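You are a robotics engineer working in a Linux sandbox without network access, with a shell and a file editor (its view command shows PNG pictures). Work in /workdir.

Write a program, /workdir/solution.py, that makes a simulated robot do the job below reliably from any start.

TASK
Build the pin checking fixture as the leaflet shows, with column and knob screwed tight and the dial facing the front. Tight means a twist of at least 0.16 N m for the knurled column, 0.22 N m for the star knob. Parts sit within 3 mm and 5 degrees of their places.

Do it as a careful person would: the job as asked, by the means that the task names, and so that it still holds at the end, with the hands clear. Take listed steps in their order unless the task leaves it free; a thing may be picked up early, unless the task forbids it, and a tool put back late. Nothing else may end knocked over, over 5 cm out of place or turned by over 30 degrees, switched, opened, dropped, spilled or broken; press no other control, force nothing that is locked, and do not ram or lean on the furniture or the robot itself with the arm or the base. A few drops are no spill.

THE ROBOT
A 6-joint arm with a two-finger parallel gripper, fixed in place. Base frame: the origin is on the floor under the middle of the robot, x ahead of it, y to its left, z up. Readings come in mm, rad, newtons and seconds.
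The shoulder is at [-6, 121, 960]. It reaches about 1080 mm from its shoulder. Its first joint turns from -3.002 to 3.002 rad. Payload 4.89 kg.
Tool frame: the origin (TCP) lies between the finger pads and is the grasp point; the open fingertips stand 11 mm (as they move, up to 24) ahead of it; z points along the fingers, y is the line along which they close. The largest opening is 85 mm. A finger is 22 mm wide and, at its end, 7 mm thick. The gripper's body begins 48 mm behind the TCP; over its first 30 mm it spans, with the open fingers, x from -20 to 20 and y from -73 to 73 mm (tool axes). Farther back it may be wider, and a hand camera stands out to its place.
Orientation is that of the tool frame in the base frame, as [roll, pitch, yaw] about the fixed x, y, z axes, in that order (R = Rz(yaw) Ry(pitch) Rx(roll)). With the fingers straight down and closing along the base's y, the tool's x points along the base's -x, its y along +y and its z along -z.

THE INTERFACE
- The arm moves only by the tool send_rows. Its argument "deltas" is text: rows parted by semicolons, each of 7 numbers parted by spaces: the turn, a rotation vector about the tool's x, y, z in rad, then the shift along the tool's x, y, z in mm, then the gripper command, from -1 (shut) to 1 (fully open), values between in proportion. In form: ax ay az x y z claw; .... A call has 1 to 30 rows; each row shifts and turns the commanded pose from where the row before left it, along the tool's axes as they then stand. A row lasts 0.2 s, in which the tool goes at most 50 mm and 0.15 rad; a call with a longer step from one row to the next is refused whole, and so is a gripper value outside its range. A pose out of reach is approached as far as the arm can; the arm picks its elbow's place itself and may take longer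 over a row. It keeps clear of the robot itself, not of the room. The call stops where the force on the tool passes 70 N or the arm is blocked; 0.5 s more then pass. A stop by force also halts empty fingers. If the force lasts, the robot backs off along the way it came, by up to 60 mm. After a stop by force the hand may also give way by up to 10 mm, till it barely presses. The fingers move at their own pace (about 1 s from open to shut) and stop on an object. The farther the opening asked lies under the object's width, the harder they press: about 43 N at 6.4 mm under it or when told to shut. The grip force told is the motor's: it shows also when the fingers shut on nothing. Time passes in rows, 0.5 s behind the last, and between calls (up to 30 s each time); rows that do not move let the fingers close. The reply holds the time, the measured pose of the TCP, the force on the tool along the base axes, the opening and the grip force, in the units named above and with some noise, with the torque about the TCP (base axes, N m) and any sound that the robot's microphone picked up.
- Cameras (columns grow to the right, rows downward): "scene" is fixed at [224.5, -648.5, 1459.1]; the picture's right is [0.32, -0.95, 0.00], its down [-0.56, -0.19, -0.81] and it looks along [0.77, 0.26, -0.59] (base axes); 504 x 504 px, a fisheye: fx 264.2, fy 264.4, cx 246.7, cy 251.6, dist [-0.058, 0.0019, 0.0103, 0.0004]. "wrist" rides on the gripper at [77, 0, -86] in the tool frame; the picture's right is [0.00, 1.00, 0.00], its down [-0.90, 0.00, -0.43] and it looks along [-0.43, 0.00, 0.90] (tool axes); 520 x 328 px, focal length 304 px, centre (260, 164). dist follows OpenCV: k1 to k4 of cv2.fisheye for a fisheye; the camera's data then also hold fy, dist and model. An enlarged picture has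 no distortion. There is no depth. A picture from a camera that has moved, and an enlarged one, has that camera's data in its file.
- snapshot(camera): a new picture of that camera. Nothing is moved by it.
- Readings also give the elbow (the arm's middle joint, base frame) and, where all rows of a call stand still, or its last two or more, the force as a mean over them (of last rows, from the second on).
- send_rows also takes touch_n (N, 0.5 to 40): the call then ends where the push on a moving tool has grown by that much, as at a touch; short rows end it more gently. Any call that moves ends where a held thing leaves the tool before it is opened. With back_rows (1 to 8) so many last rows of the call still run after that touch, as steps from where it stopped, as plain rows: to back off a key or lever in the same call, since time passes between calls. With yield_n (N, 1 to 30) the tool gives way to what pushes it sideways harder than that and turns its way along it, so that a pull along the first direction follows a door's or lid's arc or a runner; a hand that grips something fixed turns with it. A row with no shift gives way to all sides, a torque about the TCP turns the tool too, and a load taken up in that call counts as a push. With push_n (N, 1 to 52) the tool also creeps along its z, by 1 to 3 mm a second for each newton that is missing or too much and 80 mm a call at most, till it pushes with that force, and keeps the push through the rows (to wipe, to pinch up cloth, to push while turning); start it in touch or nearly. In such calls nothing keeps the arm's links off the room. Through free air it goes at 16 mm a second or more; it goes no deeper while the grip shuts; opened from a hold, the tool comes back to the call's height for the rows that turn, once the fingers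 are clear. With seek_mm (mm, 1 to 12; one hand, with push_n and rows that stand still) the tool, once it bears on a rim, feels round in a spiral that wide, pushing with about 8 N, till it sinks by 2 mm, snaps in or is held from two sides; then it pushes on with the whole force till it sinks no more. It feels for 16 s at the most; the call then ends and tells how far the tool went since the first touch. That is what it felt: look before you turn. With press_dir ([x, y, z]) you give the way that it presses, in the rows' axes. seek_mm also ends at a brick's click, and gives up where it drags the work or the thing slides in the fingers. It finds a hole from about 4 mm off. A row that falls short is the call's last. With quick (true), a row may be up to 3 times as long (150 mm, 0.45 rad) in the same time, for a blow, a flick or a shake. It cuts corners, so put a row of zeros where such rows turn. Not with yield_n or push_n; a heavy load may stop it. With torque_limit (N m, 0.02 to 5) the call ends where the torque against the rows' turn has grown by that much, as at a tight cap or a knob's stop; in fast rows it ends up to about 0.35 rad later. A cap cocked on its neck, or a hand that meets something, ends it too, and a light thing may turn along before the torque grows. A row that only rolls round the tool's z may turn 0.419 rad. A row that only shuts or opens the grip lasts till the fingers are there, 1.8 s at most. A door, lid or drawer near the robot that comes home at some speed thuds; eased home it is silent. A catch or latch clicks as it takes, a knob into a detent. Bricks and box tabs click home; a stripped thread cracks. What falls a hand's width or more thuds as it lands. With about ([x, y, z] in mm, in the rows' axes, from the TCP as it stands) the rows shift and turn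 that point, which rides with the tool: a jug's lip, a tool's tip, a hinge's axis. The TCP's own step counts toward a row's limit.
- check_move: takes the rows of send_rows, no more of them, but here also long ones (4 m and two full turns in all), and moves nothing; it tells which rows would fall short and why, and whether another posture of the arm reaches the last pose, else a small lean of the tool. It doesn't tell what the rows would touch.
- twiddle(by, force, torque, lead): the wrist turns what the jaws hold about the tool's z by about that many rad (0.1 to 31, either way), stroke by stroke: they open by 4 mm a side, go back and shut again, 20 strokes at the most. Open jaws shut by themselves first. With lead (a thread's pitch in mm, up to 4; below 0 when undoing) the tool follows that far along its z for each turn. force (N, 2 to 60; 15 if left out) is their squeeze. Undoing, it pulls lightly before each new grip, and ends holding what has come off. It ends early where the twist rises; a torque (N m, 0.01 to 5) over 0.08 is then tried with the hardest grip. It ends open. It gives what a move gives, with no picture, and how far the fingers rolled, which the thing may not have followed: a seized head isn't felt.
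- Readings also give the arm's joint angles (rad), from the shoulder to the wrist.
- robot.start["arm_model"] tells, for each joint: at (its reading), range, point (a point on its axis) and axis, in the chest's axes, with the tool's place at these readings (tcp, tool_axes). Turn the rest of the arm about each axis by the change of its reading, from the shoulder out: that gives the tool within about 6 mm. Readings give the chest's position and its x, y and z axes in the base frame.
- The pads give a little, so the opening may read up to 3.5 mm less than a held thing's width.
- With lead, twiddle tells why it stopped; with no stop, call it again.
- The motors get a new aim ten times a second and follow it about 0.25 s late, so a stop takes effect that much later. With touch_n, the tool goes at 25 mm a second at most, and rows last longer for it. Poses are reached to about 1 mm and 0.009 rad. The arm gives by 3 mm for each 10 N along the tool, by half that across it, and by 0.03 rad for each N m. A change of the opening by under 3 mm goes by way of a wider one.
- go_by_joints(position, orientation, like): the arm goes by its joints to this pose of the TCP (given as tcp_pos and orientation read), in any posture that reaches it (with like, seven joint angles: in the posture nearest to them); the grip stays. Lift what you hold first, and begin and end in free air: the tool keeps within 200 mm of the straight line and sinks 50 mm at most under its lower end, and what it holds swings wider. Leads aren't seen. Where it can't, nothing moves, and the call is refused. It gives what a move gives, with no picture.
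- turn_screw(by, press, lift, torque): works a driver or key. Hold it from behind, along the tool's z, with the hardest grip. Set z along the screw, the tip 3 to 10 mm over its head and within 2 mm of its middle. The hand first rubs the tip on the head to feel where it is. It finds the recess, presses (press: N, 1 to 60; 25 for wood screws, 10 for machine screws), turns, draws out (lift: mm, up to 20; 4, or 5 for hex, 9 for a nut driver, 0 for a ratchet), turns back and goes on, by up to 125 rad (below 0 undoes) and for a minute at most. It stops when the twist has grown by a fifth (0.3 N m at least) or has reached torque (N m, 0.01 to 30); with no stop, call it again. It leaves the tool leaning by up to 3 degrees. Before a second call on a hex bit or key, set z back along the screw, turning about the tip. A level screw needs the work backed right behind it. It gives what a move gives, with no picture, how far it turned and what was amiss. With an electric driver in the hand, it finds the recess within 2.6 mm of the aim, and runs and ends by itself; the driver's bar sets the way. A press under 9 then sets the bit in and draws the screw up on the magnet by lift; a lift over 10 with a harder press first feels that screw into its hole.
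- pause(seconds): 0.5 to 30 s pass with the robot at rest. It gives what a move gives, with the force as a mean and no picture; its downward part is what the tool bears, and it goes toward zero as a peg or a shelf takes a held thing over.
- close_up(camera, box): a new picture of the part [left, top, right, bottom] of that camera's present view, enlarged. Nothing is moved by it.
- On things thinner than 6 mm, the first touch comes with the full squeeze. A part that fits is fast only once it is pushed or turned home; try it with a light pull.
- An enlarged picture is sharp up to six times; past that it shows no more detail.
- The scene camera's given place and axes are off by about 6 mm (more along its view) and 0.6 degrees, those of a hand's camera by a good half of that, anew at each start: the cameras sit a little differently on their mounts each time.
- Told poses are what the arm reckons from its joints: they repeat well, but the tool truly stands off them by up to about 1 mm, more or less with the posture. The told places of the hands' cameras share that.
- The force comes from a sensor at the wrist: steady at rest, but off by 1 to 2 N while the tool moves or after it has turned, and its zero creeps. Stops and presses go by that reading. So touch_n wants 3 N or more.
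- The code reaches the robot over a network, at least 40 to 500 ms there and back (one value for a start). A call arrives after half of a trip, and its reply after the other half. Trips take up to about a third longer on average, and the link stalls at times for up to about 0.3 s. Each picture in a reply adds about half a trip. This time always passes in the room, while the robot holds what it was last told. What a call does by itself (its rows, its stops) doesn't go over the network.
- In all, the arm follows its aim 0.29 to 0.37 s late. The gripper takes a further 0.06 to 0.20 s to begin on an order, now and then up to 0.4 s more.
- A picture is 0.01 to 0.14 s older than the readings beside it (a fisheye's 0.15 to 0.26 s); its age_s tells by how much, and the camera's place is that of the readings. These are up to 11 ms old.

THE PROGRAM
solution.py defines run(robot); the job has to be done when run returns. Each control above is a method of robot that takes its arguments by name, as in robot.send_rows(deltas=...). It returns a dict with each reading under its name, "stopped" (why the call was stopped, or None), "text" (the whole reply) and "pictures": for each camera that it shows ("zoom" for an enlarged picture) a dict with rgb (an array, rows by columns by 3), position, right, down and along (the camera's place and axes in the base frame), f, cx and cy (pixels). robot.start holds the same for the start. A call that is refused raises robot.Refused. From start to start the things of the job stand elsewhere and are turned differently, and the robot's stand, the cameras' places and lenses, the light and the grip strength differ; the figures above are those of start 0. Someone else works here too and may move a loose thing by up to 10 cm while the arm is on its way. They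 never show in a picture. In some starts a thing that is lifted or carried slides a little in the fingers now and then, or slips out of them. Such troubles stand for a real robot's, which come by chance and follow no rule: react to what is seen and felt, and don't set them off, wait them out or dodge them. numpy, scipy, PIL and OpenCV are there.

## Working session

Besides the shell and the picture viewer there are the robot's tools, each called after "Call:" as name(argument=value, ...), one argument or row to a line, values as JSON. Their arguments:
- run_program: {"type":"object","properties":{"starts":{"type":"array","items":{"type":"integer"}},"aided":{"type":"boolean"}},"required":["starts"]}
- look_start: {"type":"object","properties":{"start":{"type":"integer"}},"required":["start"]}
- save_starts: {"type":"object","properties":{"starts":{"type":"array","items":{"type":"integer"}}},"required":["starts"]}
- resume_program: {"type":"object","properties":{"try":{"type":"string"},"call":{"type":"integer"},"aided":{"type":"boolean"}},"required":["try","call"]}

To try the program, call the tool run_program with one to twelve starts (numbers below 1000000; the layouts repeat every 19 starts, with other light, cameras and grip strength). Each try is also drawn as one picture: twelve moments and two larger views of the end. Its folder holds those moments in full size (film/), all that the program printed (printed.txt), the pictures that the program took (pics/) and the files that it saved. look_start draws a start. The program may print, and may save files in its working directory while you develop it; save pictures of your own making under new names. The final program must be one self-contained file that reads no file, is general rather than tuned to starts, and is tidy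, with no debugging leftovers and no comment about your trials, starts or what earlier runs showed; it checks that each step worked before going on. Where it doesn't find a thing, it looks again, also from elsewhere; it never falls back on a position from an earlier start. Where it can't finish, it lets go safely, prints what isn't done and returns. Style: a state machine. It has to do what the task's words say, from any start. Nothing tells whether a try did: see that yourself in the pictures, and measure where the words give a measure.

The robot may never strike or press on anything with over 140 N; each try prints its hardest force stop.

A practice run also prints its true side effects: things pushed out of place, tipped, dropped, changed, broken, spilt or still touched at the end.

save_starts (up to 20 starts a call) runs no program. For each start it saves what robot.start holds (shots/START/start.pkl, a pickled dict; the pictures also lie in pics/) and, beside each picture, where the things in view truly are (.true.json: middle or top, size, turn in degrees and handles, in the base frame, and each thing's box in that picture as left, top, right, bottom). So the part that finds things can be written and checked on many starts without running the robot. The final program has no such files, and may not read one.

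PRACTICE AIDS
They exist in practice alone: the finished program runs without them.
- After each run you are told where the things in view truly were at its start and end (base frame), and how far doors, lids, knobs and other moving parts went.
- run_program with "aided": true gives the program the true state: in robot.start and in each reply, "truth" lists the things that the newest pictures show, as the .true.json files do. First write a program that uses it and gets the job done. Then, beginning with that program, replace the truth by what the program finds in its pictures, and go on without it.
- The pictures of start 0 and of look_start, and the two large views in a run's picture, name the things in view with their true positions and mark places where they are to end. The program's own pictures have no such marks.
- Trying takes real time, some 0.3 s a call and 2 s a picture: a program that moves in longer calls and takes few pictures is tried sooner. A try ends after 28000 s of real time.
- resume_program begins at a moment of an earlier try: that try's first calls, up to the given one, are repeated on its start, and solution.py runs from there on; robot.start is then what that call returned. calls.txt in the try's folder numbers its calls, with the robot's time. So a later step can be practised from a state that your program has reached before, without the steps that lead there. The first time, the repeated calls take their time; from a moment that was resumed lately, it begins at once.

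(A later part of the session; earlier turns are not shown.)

```bash
cd /workdir && cat src/a_geom.py src/b_kinds.py
```

```text
import collections
import functools
import itertools
import math
from dataclasses import dataclass, field

import cv2
import numpy as np
from scipy.ndimage import uniform_filter
from scipy.optimize import least_squares
from scipy.spatial import ConvexHull
from scipy.spatial.transform import Rotation

BENCH = 740.0
UP = np.array([0.0, 0.0, 1.0])
DEGREE = math.pi / 180
QUARTER = math.pi / 2


# ---------------------------------------------------------------- poses and shapes (mm, rad)

def shift(x=0.0, y=0.0, z=0.0):
    pose = np.eye(4)
    pose[:3, 3] = x, y, z
    return pose


def turn(x=0.0, y=0.0, z=0.0):
    """The pose that turns by a rotation vector."""
    pose = np.eye(4)
    pose[:3, :3] = cv2.Rodrigues(np.array([x, y, z], float))[0]
    return pose


def inverse(pose):
    result = np.eye(4)
    result[:3, :3] = pose[:3, :3].T
    result[:3, 3] = -pose[:3, :3].T @ pose[:3, 3]
    return result


def apply(pose, points):
    return np.asarray(points, float) @ pose[:3, :3].T + pose[:3, 3]


def turn_vector(pose):
    return Rotation.from_matrix(pose[:3, :3]).as_rotvec()


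def angle_apart(a, b):
    return norm(turn_vector(inverse(a) @ b))


def blend(old, new, weight):
    """A weighted mean of two estimates of a pose; the new one alone if they don't agree."""
    change = inverse(old) @ new
    if norm(change[:3, 3]) > 1.3 or angle_apart(old, new) > 0.7 * DEGREE:
        return new
    return old @ shift(*change[:3, 3] * weight) @ turn(*turn_vector(change) * weight)


def heading(pose):
    return math.atan2(pose[1, 0], pose[0, 0])


def wrap(angle):
    return (angle + math.pi) % (2 * math.pi) - math.pi


def norm(vector):
    return float(np.linalg.norm(vector))


def angle_between(a, b):
    return math.acos(np.clip(np.dot(a, b) / norm(a) / norm(b), -1, 1))


def all_round(count):
    return [wrap(2 * math.pi * k / count) for k in range(count)]


def circle(radius, x=0.0, y=0.0, z=0.0):
    angles = np.array(all_round(32))
    return np.c_[x + radius * np.cos(angles), y + radius * np.sin(angles), np.full(len(angles), float(z))]


def rectangle(width, depth, x=0.0, y=0.0, z=0.0):
    return np.array([[x + i * width / 2, y + j * depth / 2, z] for i, j in ((-1, -1), (1, -1), (1, 1), (-1, 1))])


def box(width, depth, bottom, top, x=0.0, y=0.0):
    return np.vstack([rectangle(width, depth, x, y, bottom), rectangle(width, depth, x, y, top)])


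def prism(width, profile):
    """A convex (y, z) profile drawn out along x."""
    return np.array([[x, y, z] for x in (-width / 2, width / 2) for y, z in profile], float)


def cylinder(radius, bottom, top, chamfers=(0, 0), x=0.0, y=0.0):
    rings = {(radius - chamfers[0], bottom), (radius, bottom + chamfers[0]),
             (radius, top - chamfers[1]), (radius - chamfers[1], top)}
    return np.vstack([circle(r, x, y, z) for r, z in sorted(rings)])


def skin(piece, spacing):
    """Points about `spacing` apart on the surface of a convex piece."""
    points = [piece]
    for a, b, c in piece[ConvexHull(piece).simplices]:
        steps = math.ceil(max(norm(a - b), norm(b - c), norm(c - a)) / spacing * 1.5)
        i, j = np.triu_indices(steps + 1)
        points.append(a + np.outer(i / steps, b - a) + np.outer((steps - j) / steps, c - a))
    points = np.vstack(points)
    return points[np.unique(np.round(points / spacing), axis=0, return_index=True)[1]]


class Shape:
    """A union of convex pieces. `loops` are (points, normal) of rims and borders that show on its faces, or
    with no normal, of grooves round it; `studs` are pieces whose outline shows against the others."""

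    def __init__(self, pieces, loops=(), studs=()):
        self.groups = [list(pieces)] + [[stud] for stud in studs]
        self.pieces = list(pieces) + list(studs)
        self.loops = list(loops)
        self.points = np.vstack(self.pieces)
        self.low, self.high = self.points.min(0), self.points.max(0)
        self.middle = (self.low + self.high) / 2
        self.radius = np.linalg.norm(self.points - self.middle, axis=1).max()
        bulk = max(self.pieces, key=lambda piece: np.ptp(piece, axis=0).prod())
        self.pivot = (bulk.min(0) + bulk.max(0)) / 2 if len(self.pieces) > 2 else self.middle

    def planes(self):
        return [np.unique(ConvexHull(piece).equations.round(4), axis=0) for piece in self.pieces]

    def cloud(self):
        return np.vstack([skin(piece, np.clip(np.ptp(piece, axis=0).prod() ** (1 / 3) / 6, 3, 10)) for piece in self.pieces])

    def spun(self, x=0.0, y=0.0, z=0.0):
        """The pose that turns the shape about its middle."""
        return shift(*self.middle) @ turn(x, y, z) @ shift(*-self.middle)

    def distance(self, points):
        """A lower bound of each point's distance from the shape; below zero inside."""
        return np.min([(points @ p[:, :3].T + p[:, 3]).max(1) for p in self.planes], axis=0)

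    def gap(self, points, enough):
        """The least distance of the points from the shape, or `enough` if it is more than that."""
        near = ((points > self.low - enough) & (points < self.high + enough)).all(1)
        return min(enough, self.distance(points[near]).min()) if near.any() else enough

    def covers(self, points, eye, margin):
        """Which points the shape, grown by the margin, hides from the eye."""
        rays = eye - points
        rays /= np.linalg.norm(rays, axis=1, keepdims=True)
        near = np.linalg.norm(np.cross(self.middle - points, rays), axis=1) < self.radius + margin
        hidden = np.zeros(len(points), bool)
        for planes in self.planes if near.any() else ():
            slope = rays[near] @ planes[:, :3].T + 1e-9
            crossing = (margin - points[near] @ planes[:, :3].T - planes[:, 3]) / slope
            enters = np.where(slope < 0, crossing, 1.5).max(1)
            hidden[near] |= enters < np.where(slope > 0, crossing, np.inf).min(1)
        return hidden


# ---------------------------------------------------------------- the things of the job

@dataclass
class Grip:
    """A way to hold a part. In each of its frames, y is the closing line and z the usual way in."""
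    frames: list
    width: float
    depth: float            # how far the fingertips usually pass a frame's origin
    patch: np.ndarray       # (x, z) points of a frame at which a pad can bear on the part

    def turned(self, pose):
        return Grip([pose @ frame for frame in self.frames], self.width, self.depth, self.patch)


@dataclass(eq=False)
class Kind:
    shape: Shape
    paint: str
    painted: list = None    # the pieces that bear the paint, if not all
    sides: int = 1          # how often it looks the same in a turn about its z; 0 if it is round
    rests: list = field(default_factory=lambda: [np.eye(4)])   # poses on a flat top, the usual one first
    slants: list = ()       # attitudes from which it tips over into the usual one
    reversible: bool = False    # whether it is the same upside down
    doubles: list = ()      # moves after which it looks nearly the same
    grips: list = ()
    entry: float = 0.0      # the way from its first touch at the fixture to its seat
    drop: float = 0.0       # how far above its seat it is brought, for want of room for the fingers
    torque: tuple = None    # N m that it must be screwed to, and that are aimed at
    lean: float = 20.0      # degrees by which the hand may lean while fitting it
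    tolerance: float = 2.3  # mm by which it may sit beside its seat
    mark: tuple = None      # the point at which that is measured, if not its middle

    def usual(self, pose):
        """Of the poses in which it looks just the same, the one nearest to a way in which it rests."""
        flips = [np.eye(4)] + self.reversible * [self.shape.spun(y=math.pi)]
        twins = [pose @ flip @ turn(z=angle) for flip in flips for angle in all_round(self.sides or 72)]
        return max(twins, key=lambda twin: max(twin[2, :3] @ rest[2, :3] for rest in self.rests) + twin[2, 2] / 100)


DOWN = turn(y=math.pi)
LAID = turn(x=-QUARTER)


def on_top(*loops):
    return [(loop, UP) for loop in loops]


def resting(shape, attitude):
    return shift(z=-apply(attitude, shape.points)[:, 2].min()) @ attitude


def side_grip(bottom, top, tips, width, headings=all_round(24), breadth=0.0):
    """A grip from above on upright faces that run from bottom to top, with the fingertips at height `tips`."""
    middle = (max(bottom, tips) + min(top, tips + 24)) / 2
    patch = np.array(list(itertools.product(np.linspace(-breadth / 2, breadth / 2, 9 if breadth else 1),
                                            np.linspace(middle - top, middle - bottom, 33))))
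    return Grip([shift(z=middle) @ turn(z=angle) @ DOWN for angle in headings], width, middle - tips, patch)


def end_grip(bottom, top, radius):
    """A grip on the two ends of a round part that lies on its side."""
    return Grip([shift(z=(bottom + top) / 2) @ turn(x=side) for side in (QUARTER, -QUARTER)], top - bottom, 4.5,
                circle(radius)[:, :2])


def loose_part(shape, paint, grips, attitudes, **more):
    return Kind(shape, paint, rests=[resting(shape, a) for a in attitudes], grips=grips, **more)


def make_kinds():
    upright, flipped = np.eye(4), turn(x=math.pi)
    along, across = (0, math.pi), (QUARTER, -QUARTER)

    base = Shape([box(147, 141, 0, 8), box(150, 144, 8, 24)],
                 on_top(circle(6.2, 0, 52, 24), circle(4.25, -32.5, -38, 24), rectangle(150, 0, 0, -12, 24),
                        rectangle(150, 144, z=24),
                        rectangle(13.2, 37, 17, -38, 24), rectangle(13.2, 37, -17, -38, 24)),
                 [cylinder(4, 24, 38, (0, 1), y=20)])
    block = Shape([box(220, 60, 0, 26), box(66, 60, 26, 54, 77)],
                  on_top(circle(4.5, 76, 0, 54), circle(6.5, 10, 0, 26), circle(4.5, -35, 0, 26)))
    cradle = Shape([box(70, 50, 0, 5.5), box(8, 36, 5.5, 20, 18), box(8, 36, 5.5, 20, -18)])
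    leaflet = Shape([prism(420, [(-96, 0), (96, 0), (40, 265)])])
    half_vee = np.array([(0, 0), (17.6, 0), (18, 0.4), (18, 25.6), (17.6, 26), (7.2, 26), (0, 18.8)])
    vee = Shape([prism(12, half_vee * [side, 1]) for side in (-1, 1)])
    stop = Shape([cylinder(4, 0, 12.5, (0.8, 0)), cylinder(7.5, 12.5, 49, (0.5, 1.1))])
    pin = Shape([cylinder(6, -24, 24, (0.8, 0.8))],
                [(circle(6, z=s * z), None) for s in (-1, 1) for z in (20, 21.1)]
                + [(circle(2.2, z=s * 24), s * UP) for s in (-1, 1)])
    column = Shape([cylinder(13, 0, 30), cylinder(7, 30, 69, (0, 3)), cylinder(4, 69, 86, (0, 1))])
    rod = Shape([cylinder(6, 0, 85, (1, 1))])
    sleeve = Shape([cylinder(12, 0, 20, (0.5, 0.5))])
    arm = Shape([box(27.8, 116.8, 0, 13.8)],
                [(circle(radius, 0, y, z), normal) for radius, y in ((6.2, -45), (7.2, 13.2), (6.4, 45.3))
                 for z, normal in ((13.8, UP), (0, -UP))])
    washer = Shape([cylinder(13, 0, 9, (0.4, 0.4))])
    knob = Shape([cylinder(11, 0, 11), cylinder(16.4, 11, 25, (0, 2.6))]
                 + [cylinder(6, 11, 25, (0, 2.6), 13.7 * math.cos(a), 13.7 * math.sin(a)) for a in all_round(6)])
    bush = Shape([cylinder(6, 0, 12, (0.8, 0)), cylinder(10, 12, 22, (0.5, 0.5))],
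                 [(circle(4.65, z=22), UP), (circle(4.3), -UP)])

    facing = turn(x=QUARTER)
    face = apply(facing, cylinder(25.3, 9.9, 10))
    dial = Shape([apply(facing, cylinder(26, -10, 5)), apply(facing, cylinder(28, 5, 10, (0, 0.5))),
                  cylinder(6, -31.5, -25), cylinder(4, -54.5, -25, (1.5, 0)), cylinder(2, -77, -54, (1.2, 0)),
                  cylinder(4, 25, 36.5, (0, 0.5))],
                 [(apply(facing, circle(radius, z=10 * s)), np.array([0, -s, 0])) for radius, s in ((25.3, 1), (26, -1))])
    by_bezel = side_grip(5, 10, -4.5, 56).turned(facing)
    by_body = side_grip(-5, 10, 0, 52).turned(facing @ flipped)
    by_middle = Grip([turn(z=angle) @ turn(y=QUARTER) for angle in all_round(24)], 12, 5,
                     np.c_[np.linspace(-12, 12, 25), np.zeros(25)])
    by_sides = [side_grip(0, 14, 2.5, 28, across, 40).turned(shift(y=y)) for y in (0, -35, 35)]
    by_flats = [side_grip(2, 14, 3, 14, across, 20).turned(shift(0, -10, 7) @ turn(y=side)) for side in across]

    return {
        'base': Kind(base, 'slate', [box(150, 84, 8, 24, y=30)]),
        'block': Kind(block, 'wood'),
        'cradle': Kind(cradle, 'wood', sides=2),
        'leaflet': Kind(leaflet, 'white'),
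        'vee': loose_part(vee, 'dark', [side_grip(0, 22, 11, 12, across, 30), side_grip(0, 26, 11, 36, along, 10)],
                          [upright, turn(y=QUARTER), LAID, flipped], entry=6, sides=2, doubles=[shift(z=26) @ flipped]),
        'stop': loose_part(stop, 'yellow', [side_grip(13, 48, 35, 15), end_grip(0, 49, 3)], [upright, LAID, flipped],
                           entry=12.5, painted=stop.pieces[1:], sides=0),
        'pin': loose_part(pin, 'steel', [by_middle, side_grip(-23, 23, 8, 12), end_grip(-24, 24, 4)], [LAID],
                          entry=3, drop=6, sides=0, slants=[turn(x=-QUARTER / 2)], reversible=True,
                          doubles=[shift(z=2.5), shift(z=-2.5)]),
        'column': loose_part(column, 'steel', [side_grip(0, 30, 17, 26), side_grip(31, 66, 36, 14)],
                             [upright, LAID], entry=14, torque=(0.16, 0.34), lean=1, sides=0),
        'rod': loose_part(rod, 'steel', [side_grip(1, 84, 56, 12)], [upright, LAID], entry=16, sides=0, reversible=True),
        'sleeve': loose_part(sleeve, 'red', [side_grip(0.5, 19.5, 4, 24), end_grip(0, 20, 9)], [upright, LAID],
                             entry=56, sides=0, reversible=True),
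        'arm': loose_part(arm, 'blue', [by_sides[0], *by_flats, *by_sides[1:]],
                          [upright, turn(y=QUARTER), LAID, facing], entry=36, reversible=True,
                          slants=[turn(y=side / 2) for side in across], doubles=[turn(z=math.pi)], tolerance=2.0,
                          mark=(0, -45, 7)),
        'washer': loose_part(washer, 'dark', [side_grip(0.5, 8.5, 1.5, 26)], [upright, LAID], entry=22, sides=0,
                             reversible=True),
        'knob': loose_part(knob, 'dark', [side_grip(11, 22.5, 10, 35.5, all_round(6), 14),
                                          side_grip(-11, 0, -9, 22).turned(flipped)],
                           [upright, LAID, flipped], entry=13, torque=(0.22, 0.27), lean=1, sides=6,
                           doubles=[turn(z=20 * DEGREE), turn(z=-20 * DEGREE)]),
        'bush': loose_part(bush, 'yellow', [side_grip(12.5, 21.5, 13.5, 20), side_grip(-12, -1, -10, 12).turned(flipped)],
                           [upright, LAID, flipped], entry=12, sides=0, tolerance=2.9),
        'dial': loose_part(dial, 'white', [by_bezel, by_body], [LAID, facing], entry=45.5, lean=50, painted=[face],
                           doubles=[turn(y=5 * DEGREE), turn(y=-5 * DEGREE)], tolerance=2.9, mark=(0, 0, -35)),
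    }


KINDS = make_kinds()


@dataclass(eq=False)
class Thing:
    name: str
    kind: Kind
    seat: np.ndarray = None     # where it belongs, in the frame of the fixture's base
    host: 'Thing' = None        # the part that takes it there, if that has some play of its own
    mouth: tuple = None         # the point of the host at which it goes on or in
    carrier: object = None      # what it rides on: a holder, the base or the arm; None on the bench
    place: np.ndarray = None    # its pose on the carrier; None while that isn't known
    last_rest: np.ndarray = None    # its pose before it was picked up or went missing
    last_seen: np.ndarray = None    # the point at which it went missing
    false_leads: list = field(default_factory=list)    # points at which a close look didn't find it
    examined: bool = False      # whether it has been looked at from all round where it is

    @property
    def pose(self):
        if self.carrier is None:
            return self.place
        return None if self.carrier.pose is None else self.carrier.pose @ self.place

    @pose.setter
    def pose(self, pose):
        self.place = pose if self.carrier is None else inverse(self.carrier.pose) @ pose

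    def put(self, pose, carrier=None):
        if self.pose is not None and (self.carrier is None or isinstance(self.carrier, Thing)):
            self.last_rest = self.pose
        self.carrier, self.examined = carrier, False
        self.pose = pose

    def lose(self):
        self.last_seen = self.middle
        self.put(None)

    def dismiss(self):
        """Gives up what was taken for the thing."""
        self.false_leads.append(self.middle)
        self.last_seen = self.middle if self.last_seen is None else self.last_seen
        self.carrier = self.place = None

    def gap_to(self, other, enough):
        return other.kind.shape.gap(apply(inverse(other.pose) @ self.pose, self.kind.shape.cloud), enough)

    @property
    def body(self):
        return self.kind.shape, self.pose

    @property
    def middle(self):
        return apply(self.pose, self.kind.shape.middle)


def finger_reach(width):
    """How far the fingertips stand ahead of the TCP at an opening."""
    return np.sqrt(57.5 ** 2 - (width / 2 - 5.5) ** 2) - 33


@functools.lru_cache(maxsize=None)
def hand(width):
    """The gripper at a whole number of mm of opening, in the tool frame: its fingers, their links and its body."""
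    y, z = width / 2, finger_reach(width)
    fingers, links = [], []
    for s in (-1, 1):
        fingers += [box(22, 7.5, z - 38, z, y=s * (y + 3.75)), box(16, 14.5, z - 34, z - 6, y=s * (y + 7.25))]
        links += [prism(28, [(s * y, z - 33), (s * (y + 15), z - 31), (s * (y + 33), z - 40), (s * y, z - 50)]),
                  prism(40, [(s * y, z - 42), (s * (y + 33), z - 42), (s * 70, z - 90), (s * 66, -95), (s * 8, -80)])]
    body = [box(40, 60, -80, -48), cylinder(40, -200, -78), box(22, 24, -120, -76, -47), box(38, 28, -116, -76, 83)]
    return Shape(fingers), Shape(links), Shape(body)
```

```bash
cd /workdir && (OMP_NUM_THREADS=1 python t_light.py 0 all > /tmp/tl0.txt 2>&1 &) ; cat src/c_vision.py
```

```text
# ---------------------------------------------------------------- seeing

class Camera:
    """What has been learnt of the wrist camera: how it truly sits on its mount, and how it shows the bench."""

    def __init__(self, picture, tool):
        self.correction = np.eye(4)
        self.bench_tint = None
        told = shift(*picture['position'])
        told[:3, :3] = Rotation.from_matrix(np.c_[picture['right'], picture['down'], picture['along']]).as_matrix()
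        self.mount = inverse(tool) @ told
        self.plain = View(self, picture, tool, OPEN)

    def box_round(self, points, tool):
        """The part of the plain picture, in the same proportions, that holds the points."""
        local = apply(inverse(tool @ self.mount @ self.correction), points)
        pixels = self.plain.centre + self.plain.focal * local[:, :2] / np.maximum(local[:, 2:], 1)
        size = self.plain.size
        low, high = np.clip(pixels.min(0), 0, size), np.clip(pixels.max(0), 0, size)
        half = size / 2 * np.clip(((high - low + 24) / size).max(), 0.2, 1)
        middle = np.clip((low + high) / 2, half, size - half)
        return [*(middle - half).tolist(), *(middle + half).tolist()]

    def learn_tint(self, views):
        """The bench's tint is the commonest warm one, outside the glare, in the middle of the working area."""
        spots, tints = np.array(list(itertools.product(range(500, 780, 5), range(-150, 550, 5), [BENCH]))), []
        for view in views:
            pixels = view.project(spots)
            tints += list(view.read(view.tints, pixels[view.shows(pixels) & ~view.read(view.clipped[0], pixels)]))
        tints = np.array([(a, b) for a, b, brightness in tints if 0.06 < b < 0.36 and brightness > 4.3])
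        centre = np.median(tints, axis=0)
        for reach in (0.06, 0.04, 0.03):
            centre = tints[np.linalg.norm(tints - centre, axis=1) < reach].mean(0)
        self.bench_tint = centre


PAINTS = {   # from log red/green, log green/blue and log brightness, each less the bench's
    'bare': lambda a, b, v: (abs(a) < 0.045) & (b > -0.06) & (b < 0.085) & (v > -0.6),
    'slate': lambda a, b, v: (a < -0.115) & (a > -0.32) & (b > -0.36) & (v > -1.3),
    'wood': lambda a, b, v: (a > 0.06) & (b > 0.05) & (b < 0.62) & (a < b + 0.15),
    'white': lambda a, b, v: (b < -0.08) & (a > -0.14) & (v > -0.05),
    'steel': lambda a, b, v: (b < -0.05) & (a > -0.14) & (b > -0.3),
    'yellow': lambda a, b, v: (b > 0.42 + np.maximum(a - 0.15, 0)) | (b > 0.11 + 4 * np.maximum(a, 0)) & (v > -0.15),
    'red': lambda a, b, v: (a > 0.25) & (a > b + 0.2),
    'blue': lambda a, b, v: (b < -0.38) & (a < -0.2),
    'dark': lambda a, b, v: ((v < -0.75) | (v < -0.3) & (b < -0.21) & (a > b + 0.08))
                            & (abs(a + 0.06) < 0.16) & (abs(b + 0.13) < 0.2),
}


class View:
    """A picture of the wrist camera, taken at a pose of the tool and an opening of the fingers."""

    def __init__(self, camera, picture, tool, opening):
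        self.camera, self.tool = camera, tool
        self.hand = [(shape, tool) for shape in hand(round(opening))[:2]]
        self.image = cv2.GaussianBlur(picture['rgb'].astype(np.float32), (0, 0), 0.7)
        self.size = np.array(self.image.shape[1::-1])
        self.focal = picture['f']
        self.centre = np.array([picture['cx'], picture['cy']]) - 0.5

    @property
    def pose(self):
        return self.tool @ self.camera.mount @ self.camera.correction

    @property
    def eye(self):
        return self.pose[:3, 3]

    def tints(self):
        smooth = cv2.GaussianBlur(self.image, (0, 0), 0.8) + 8
        red, green, blue = np.log(smooth).transpose(2, 0, 1)
        return np.dstack([red - green, green - blue, np.log(smooth.mean(2))])

    @property
    def clipped(self):
        """Where the red, the green and the blue are cut off by glare."""
        return (self.image > 250).transpose(2, 0, 1)

    def paints(self):
        """Where each paint shows. Glare makes warm tints look cooler, which is made up for."""
        a, b = (self.tints[..., :2] - self.camera.bench_tint).transpose(2, 0, 1)
        no_red, no_green, no_blue = self.clipped
        b = np.where(no_green & ~no_blue & (b > -0.1), np.maximum(b, 0), b)
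        a = np.where(no_red & (b > -0.06), np.maximum(a, np.clip(b / 2, 0, 0.15) * ~no_green), a)
        brightness = self.tints[..., 2]
        bench = (abs(a) < 0.03) & (abs(b) < 0.04)
        level = np.percentile(brightness[bench], 60) if bench.mean() > 0.03 else np.percentile(brightness, 90)
        return {name: test(a, b, brightness - level) for name, test in PAINTS.items()}

    def detail(self):
        return cv2.morphologyEx(self.tints[..., 2], cv2.MORPH_GRADIENT, np.ones((3, 3))) > 0.16

    def glints(self):
        return self.detail & self.paints['steel']

    def project(self, points):
        local = apply(inverse(self.pose), points)
        return self.centre + self.focal * local[..., :2] / np.maximum(local[..., 2:], 1)

    def at_height(self, pixels, height):
        """Where the pixels' rays meet a level plane."""
        slopes = (np.asarray(pixels, float) - self.centre) / self.focal
        rays = np.concatenate([slopes, np.ones_like(slopes[..., :1])], -1) @ self.pose[:3, :3].T
        return self.eye + rays * (height - self.eye[2]) / np.minimum(rays[..., 2:], -1e-3)

    def shows(self, pixels, border=3):
        return ((pixels > border) & (pixels < self.size - 1 - border)).all(-1)

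    def read(self, layer, pixels):
        columns, rows = np.moveaxis(np.clip(np.round(pixels), 0, self.size - 1).astype(int), -1, 0)
        return layer[rows, columns]

    def hides(self, points, bodies):
        """Which points lie behind the hand or behind one of the bodies."""
        hidden = np.zeros(len(points), bool)
        for margin, group in ((0.6, self.hand), (0.2, bodies)):
            for shape, pose in group:
                local = inverse(pose)
                hidden |= shape.covers(apply(local, points), apply(local, self.eye), margin)
        return hidden

    def silhouette(self, pieces, pose):
        mask = np.zeros(self.image.shape[:2], np.uint8)
        for piece in pieces:
            corners = cv2.convexHull(np.clip(self.project(apply(pose, piece)), -9999, 9999).astype(np.float32))
            cv2.fillConvexPoly(mask, np.round(corners * 8).astype(np.int32), 1, shift=3)
        return mask.view(bool)

    def covered(self, bodies):
        """The pixels on or just beside any of the bodies."""
        mask = np.zeros(self.image.shape[:2], np.uint8)
        for shape, pose in bodies:
            mask |= self.silhouette(shape.pieces, pose)
        return cv2.dilate(mask, np.ones((7, 7))).view(bool)

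    def difference(self, shape, pose, other):
        """By how many mm, at the most, the edges of a shape appear apart in two poses."""
        edges = Edges(self, (shape, pose), [], 0)
        ways = self.project(apply(other @ inverse(pose), edges.points)) - self.project(edges.points)
        return abs((ways * edges.normals).sum(1)).max(initial=0) / edges.scale

    def lines(self, body):
        """The pixels on or just beside the edges of a body."""
        mask = np.zeros(self.image.shape[:2], np.uint8)
        mask[tuple(np.round(self.project(Edges(self, body, [], 0).points)).astype(int).T[::-1])] = 1
        return cv2.dilate(mask, np.ones((7, 7))).view(bool)


def pace(corners, pixels, step):
    """Points every few pixels along a closed line, with the line's normals in the picture."""
    sides = np.roll(pixels, -1, 0) - pixels
    lengths = np.maximum(np.hypot(*sides.T), 1e-6)
    marks = np.r_[0, np.cumsum(lengths)]
    places = np.arange(step / 2, marks[-1], max(step, marks[-1] / 2000))
    i = np.searchsorted(marks, places) - 1
    share = ((places - marks[i]) / lengths[i])[:, None]
    return corners[i] + share * (np.roll(corners, -1, 0) - corners)[i], sides[i, ::-1] * [1, -1] / lengths[i, None]


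def outline(pieces, pose, view, step):
    """Points on the outline of a union of pieces, with outward normals in the picture."""
    hulls = []
    for piece in pieces:
        corners = apply(pose, piece)
        pixels = view.project(corners)
        order = cv2.convexHull(pixels.astype(np.float32), returnPoints=False)[:, 0]
        hulls.append((corners[order], pixels[order]))
    found = []
    for k, hull in enumerate(hulls):
        points, normals = pace(*hull, step)
        beside = view.project(points) + normals
        free = np.ones(len(points), bool)
        for _, pixels in hulls[:k] + hulls[k + 1:]:
            outward = (np.roll(pixels, -1, 0) - pixels)[:, ::-1] * [1, -1]
            free &= (beside @ outward.T > (pixels * outward).sum(1)).any(1)
        found.append((points[free], normals[free]))
    return [np.vstack(column) for column in zip(*found)]


class Edges:
    """The edges that a body should show in a view, and the picture's contrast across each of them."""

    def __init__(self, view, body, others, reach):
        shape, pose = body
        self.scale = view.focal / norm(apply(pose, shape.middle) - view.eye)
        self.reach = float(np.clip(math.ceil(reach * self.scale), 3, 90))
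        step = np.clip(shape.radius * self.scale / 25, 2, 6)
        found = [outline(group, pose, view, step) for group in shape.groups]
        for points, normal in shape.loops:
            corners = apply(pose, points)
            if normal is None or angle_between(view.eye - corners.mean(0), pose[:3, :3] @ normal) < 70 * DEGREE:
                points, normals = pace(corners, view.project(corners), step)
                open_to_view = ~shape.covers(apply(inverse(pose), points), apply(inverse(pose), view.eye), -0.1)
                found.append((points[open_to_view], normals[open_to_view]))
        points, normals = (np.vstack(column) for column in zip(*found))
        seen = view.shows(view.project(points))
        seen[seen] = ~view.hides(points[seen], others)
        self.view, self.share_seen = view, seen.mean() if len(seen) else 0.0
        self.points, self.normals = points[seen], normals[seen]
        self.offsets = np.arange(-self.reach, self.reach + 0.1, 0.5)

    def contrast(self):
        offsets = np.arange(-self.reach - 1, self.reach + 1.1, 0.5)
        lines = self.view.project(self.points)[:, None] + offsets[:, None] * self.normals[:, None]
        tangents = self.normals[:, None, ::-1] * [1, -1]
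        colours = sum(cv2.remap(self.view.image, (lines + k * tangents).astype(np.float32), None, cv2.INTER_LINEAR,
                                borderMode=cv2.BORDER_REPLICATE) for k in (-1.2, 0, 1.2)) / 3
        return np.linalg.norm(colours[:, 4:] - colours[:, :-4], axis=2) / 2

    def peaks(self):
        """The strength, from 0 to 1, of each crest of the contrast; 0 beside the crests."""
        c = self.contrast
        crest = np.pad((c[:, 1:-1] >= c[:, 2:]) & (c[:, 1:-1] > c[:, :-2]), ((0, 0), (1, 1)))
        return crest * np.clip((c - 2) / (c + 3), 0, 1)

    def nearest(self):
        """For each point, the offset in pixels of its likeliest edge, and that edge's strength."""
        k = (self.peaks * np.exp(-(self.offsets / self.reach) ** 2)).argmax(1).clip(1, len(self.offsets) - 2)
        rows = np.arange(len(k))
        before, peak, after = (self.contrast[rows, k + i] for i in (-1, 0, 1))
        vertex = 0.25 * (before - after) / np.minimum(before - 2 * peak + after, -1e-3)
        return self.offsets[k] + vertex.clip(-0.5, 0.5), self.peaks[rows, k]

    def slopes(self, frame):
        """Pixels across each edge for small shifts along, and turns about, the axes of a frame."""
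        camera = self.view.pose
        local = apply(inverse(camera), self.points)
        pull = np.c_[self.normals, -(self.normals * local[:, :2]).sum(1) / local[:, 2]] * self.view.focal / local[:, 2:]
        pull = pull @ camera[:3, :3].T @ frame[:3, :3]
        return np.c_[pull, np.cross(apply(inverse(frame), self.points), pull)]


def edges_of(bodies, views, others, reach):
    edges = [Edges(view, body, list(others) + [b for b in bodies if b is not body], reach)
             for view in views for body in bodies
             if view.shows(view.project(apply(body[1], body[0].middle)), -body[0].radius * view.focal / 150)]
    return [e for e in edges if len(e.points) > 4]


def robust_step(slopes, edges, spread, so_far):
    """The change of the unknowns that best brings the edges onto those of the picture."""
    offsets, strength = (np.concatenate(column) for column in zip(*(e.nearest() for e in edges)))
    step = np.zeros(len(spread))
    for tolerance in (2, 1.3, 0.9, 0.7):
        weights = strength / (1 + ((slopes @ step - offsets) / tolerance) ** 2) / 8
        stiffness = slopes.T @ (slopes * weights[:, None]) + np.diag(spread ** -2.0)
        step = np.linalg.solve(stiffness, slopes.T @ (weights * offsets) - so_far / spread ** 2)
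    return step


def best_jump(slopes, edges, spread):
    """The change, out of a grid over the spread, that brings most edges near an edge of the picture."""
    reach = np.abs(slopes).mean(0) * spread
    counts = np.ceil(reach / 0.7) * (reach > 0.3)
    while np.prod(2 * counts + 1) > 3000:
        counts[counts.argmax()] -= 1
    jumps = np.stack(np.meshgrid(*(np.linspace(-s, s, int(2 * n + 1)) * (n > 0) for s, n in zip(spread, counts))), -1)
    jumps = jumps.reshape(-1, len(spread))
    blur = max(1.0, (reach / np.maximum(counts, 1)).max())
    score, first = np.zeros(len(jumps)), 0
    for e in edges:
        size = 2 * round(blur) + 1
        strength = cv2.blur(cv2.dilate(e.peaks.astype(np.float32), np.ones((1, size))), (size, 1))
        places = np.round((jumps @ slopes[first:first + len(strength)].T + e.reach) * 2).astype(int)
        score += strength[np.arange(len(strength)), places.clip(0, len(e.offsets) - 1)].sum(1)
        first += len(strength)
    return jumps[(score * (1 - 0.02 * ((jumps / spread) ** 2).sum(1))).argmax()]


@dataclass
class Match:
    pose: np.ndarray
    support: float = 0.0    # the share of its visible edges that the pictures bear out
    seen: float = 0.0       # the largest share of its edges that any of the pictures could show


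def best_of(*matches):
    return max(matches, key=lambda found: found.support)


def support(bodies, views, others):
    edges = edges_of(bodies, views, others, 0)
    if not edges:
        return 0.0, 0.0
    hits = [(abs(offset) < max(1.3, 0.35 * e.scale)) * np.minimum(strength / 0.4, 1)
            for e in edges for offset, strength in [e.nearest()]]
    return float(np.concatenate(hits).mean()), max(e.share_seen for e in edges)


def match(shape, pose, views, others, spread, frame=None, riders=()):
    """Fits a shape to the edges in the views. `spread` bounds the search: shifts along and turns about the axes
    of `frame` (level axes at the shape's pivot, if none is given). `riders` are bodies that move with it."""
    frame = shift(*apply(pose, shape.pivot)) if frame is None else frame
    spread = np.maximum(np.array(spread, float), 1e-5)
    lever = np.r_[np.ones(3), np.full(3, shape.radius)]
    change = np.zeros(6)

    def moved():
        motion = frame @ shift(*change[:3]) @ turn(*change[3:]) @ inverse(frame)
        return [(s, motion @ p) for s, p in [(shape, pose), *riders]]

    for share in (1, 0.35, 0, 0, 0):
        edges = edges_of(moved(), views, others, max(norm(spread * lever) * share, 0.6))
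        if not edges:
            return Match(pose)
        slopes = np.vstack([e.slopes(frame) for e in edges])
        change += best_jump(slopes, edges, spread * share) if share else robust_step(slopes, edges, spread, change)
    return Match(moved()[0][1], *support(moved(), views, others))


def level(distance, degrees=0.0, height=0.0):
    """The spread of a thing that stays level."""
    return distance, distance, height, 0, 0, degrees * DEGREE


def calibrate(camera, thing, views):
    """Finds how the camera truly sits, and with it the thing's pose, from views of it from all round:
    roughly from where each view alone puts the thing, then finely from all edges."""
    spread = np.array([5, 5, 0.05, 0.001, 0.001, 0.05] + [3] * 3 + [0.006] * 3)
    shape, pose, correction = *thing.body, camera.correction
    marks = [view.project(apply(match(shape, pose, [view], [], level(20, 3, 4)).pose, shape.pieces[0])) for view in views]

    def misses(change):
        thing.pose = pose @ shift(*change[:3]) @ turn(*change[3:6])
        camera.correction = correction @ shift(*change[6:9]) @ turn(*change[9:])
        pixels = [view.project(apply(thing.pose, shape.pieces[0])) for view in views]
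        return np.r_[np.subtract(pixels, marks).ravel() / 3, change / spread]

    change = least_squares(misses, np.zeros(12), x_scale=spread, loss='soft_l1').x
    for reach in (3, 2, 1.5, 1, 0, 0):
        misses(change)
        edges = edges_of([thing.body], views, [], reach)
        slopes = np.vstack([np.c_[e.slopes(thing.pose), -e.slopes(e.view.pose)] for e in edges])
        change += robust_step(slopes, edges, spread, change)
    misses(change)
    return support([thing.body], views, [])[0]


def paint_borne_out(kind, pose, views, others):
    """From 0 to 1, how well a kind's paint shows just inside its outline. Steel mirrors its surroundings there,
    so for it a little of its own tint anywhere is enough."""
    painted, enough = [], 0.18 if kind.paint == 'steel' else 0.55
    for view in views:
        if kind.paint == 'steel':
            painted += list(view.paints['steel'][view.silhouette(kind.shape.pieces, pose)])
            continue
        if kind is KINDS['dial'] and angle_between(pose[:3, 3] - view.eye, pose[:3, 1]) > 55 * DEGREE:
            continue
        points, normals = outline(kind.painted or kind.shape.pieces, pose, view, 3)
        pixels = view.project(points) - normals * max(2.5, 1.5 * view.focal / norm(pose[:3, 3] - view.eye))
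        behind = kind.shape.covers(apply(inverse(pose), points), apply(inverse(pose), view.eye), -0.5)
        painted += list(view.read(view.paints[kind.paint], pixels[view.shows(pixels) & ~behind & ~view.hides(points, others)]))
    return min(1.0, np.mean(painted) / enough) if painted else 1.0


def shows_underside(pose, views, others):
    """Whether the gauge arm, lying flat, has its underside up: that is evenly lit, while its top has a patchy sheen."""
    spots = np.array(list(itertools.product(np.linspace(-11.5, 11.5, 9), (*range(-34, 3, 6), 24, 29, 34), [13.8])))
    for view in views:
        pixels = view.project(apply(pose, spots))
        seen = view.shows(pixels) & ~view.hides(apply(pose, spots), others)
        if seen.sum() >= 40:
            brightness = view.read(cv2.GaussianBlur(view.tints[..., 2], (0, 0), 1), pixels[seen])
            trends = np.c_[spots[seen], spots[seen, 1] ** 2]
            if np.std(brightness - trends @ np.linalg.lstsq(trends, brightness, rcond=None)[0]) < 0.04:
                return True
    return False


def blobs(mask):
    """The patches of a mask, each with its holes filled."""
    for contour in cv2.findContours(mask.view(np.uint8), cv2.RETR_EXTERNAL, cv2.CHAIN_APPROX_SIMPLE)[0]:
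        if cv2.contourArea(contour) > 25:
            yield cv2.drawContours(np.zeros(mask.shape, np.uint8), [contour], 0, 1, -1).view(bool)


def centroid(mask):
    moments = cv2.moments(mask.view(np.uint8))
    return np.array([moments['m10'], moments['m01']]) / max(moments['m00'], 1)


def guesses(kind, rest, height, view, blob, empty):
    """The poses of a kind, resting at a height, that best cover a blob and keep off the empty pixels;
    with how well each covers it. Where the picture's border cuts the blob, the kind is slid out till both match."""
    pieces = kind.painted or kind.shape.pieces
    corners = apply(rest, np.vstack(pieces))
    middle = (corners.min(0) + corners.max(0)) / 2
    target = view.at_height(centroid(blob), height + middle[2])
    standing = abs(rest[2, 2]) > 0.99
    count = 1 if standing and kind.sides == 0 else 36 // (kind.sides if standing else 1)
    area, cut, found = blob.sum(), blob.sum() > blob[1:-1, 1:-1].sum(), []
    for k in range(count):
        pose = shift(*target) @ turn(z=k * 10 * DEGREE) @ shift(*-middle) @ rest
        mask = view.silhouette(pieces, pose)
        if not 0.2 < area / max(np.count_nonzero(mask), 1) < 3:
            if k > 1 and not found:
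                break
            continue
        for _ in range(3 * cut):
            pose = shift(*1.5 * (target - view.at_height(centroid(mask), target[2]))) @ pose
            mask = view.silhouette(pieces, pose)
        overlap = np.count_nonzero(mask & blob) / np.count_nonzero(mask | blob)
        whole = view.silhouette(kind.shape.pieces, pose) if kind.painted else mask
        found.append((overlap - 2 * bool(kind.painted) * (empty & whole).sum() / max(whole.sum(), 1), overlap, pose))
    return [(overlap, pose) for _, overlap, pose in sorted(found, key=lambda f: -f[0])[:4] if overlap > 0.25]


class Space:
    """Cells of the air over the bench round a point, each with a cost: by about how many mm the views speak
    against a shape's filling it. In it a thing is sought that may lie in any way."""

    UNSEEN, WORST = 2.0, 6.0

    def __init__(self, shape, traces, others, centre, reach):
        """`traces` are pairs of a view and the mask of its pixels that may belong to the shape."""
        self.shape, self.step = shape, max(reach / 55, 1.2)
        self.low = np.r_[centre[:2] - reach, max(BENCH - 6, centre[2] - reach)]
        high = np.r_[centre[:2] + reach, min(BENCH + 170, centre[2] + reach)]
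        self.points = np.stack(np.meshgrid(*map(np.arange, self.low, high, [self.step] * 3), indexing='ij'), -1)
        self.costs = np.mean([self.dissent(view, mask, others, view.focal / norm(centre - view.eye))
                              for view, mask in traces], 0)
        self.costs[self.points[..., 2] < BENCH - 1] = self.WORST
        for other, pose in others:
            corners = apply(pose, other.points)
            near = ((self.points > corners.min(0)) & (self.points < corners.max(0))).all(-1)
            self.costs[near] += self.WORST * (other.distance(apply(inverse(pose), self.points[near])) < -1)
        self.random = np.random.default_rng(0)

    def dissent(self, view, mask, others, scale):
        """Each cell's distance, in a view, from the patches of a mask that aren't too large."""
        hidden = view.covered(view.hand + [body for body in others if not 60 < body[0].radius < 150])
        beside = np.ones(mask.shape, np.uint8)
        for blob in blobs(mask):
            beside[blob] = blob.sum() > 6 * (self.shape.radius * scale) ** 2
        costs = np.minimum(cv2.distanceTransform(beside, cv2.DIST_L2, 3), self.WORST * scale) / scale
        costs[hidden] = np.minimum(costs[hidden], self.UNSEEN)
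        pixels = view.project(self.points)
        return np.where(view.shows(pixels), view.read(costs, pixels), self.UNSEEN + 1)

    def leads(self):
        """The likeliest points, apart from each other, to lie inside the thing."""
        costs = uniform_filter(self.costs, max(3, round(9 / self.step)))
        for _ in range(5):
            if costs.min() > self.UNSEEN - 0.2:
                break
            point = self.points[np.unravel_index(costs.argmin(), costs.shape)]
            costs[np.linalg.norm(self.points - point, axis=-1) < self.shape.radius + 10] = self.WORST
            yield point

    def poses(self, point):
        """The best few poses, unlike each other, that a swarm of random ones round a point settles in."""
        shape, random, swarm = self.shape, self.random, 300
        marks = random.choice(shape.cloud, 150) - shape.middle
        spots = point + random.normal(0, shape.radius / 3, (swarm, 3))
        turns, costs = Rotation.from_quat(random.normal(size=(swarm, 4))).as_matrix(), np.full(swarm, math.inf)
        for size in np.geomspace(0.4, 0.02, 120):
            new_spots = spots + random.normal(0, size * shape.radius / 2, (swarm, 3))
            new_turns = Rotation.from_rotvec(random.normal(0, size, (swarm, 3))).as_matrix() @ turns
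            cells = np.round((marks @ new_turns.transpose(0, 2, 1) + new_spots[:, None] - self.low) / self.step)
            new_costs = self.costs[tuple(np.clip(cells, 0, np.array(self.costs.shape) - 1).astype(int).T)].mean(0)
            better = new_costs < costs
            spots[better], turns[better], costs[better] = new_spots[better], new_turns[better], new_costs[better]
        found = []
        for k in np.argsort(costs)[:60]:
            pose = shift(*spots[k])
            pose[:3, :3] = turns[k]
            if len(found) < 6 and costs[k] < min(costs.min() + 0.8, self.UNSEEN + 0.5) and all(
                    shape.distance(apply(inverse(other) @ pose, marks)).max() > 2.5 for other in found):
                found.append(pose @ shift(*-shape.middle))
        return found
```

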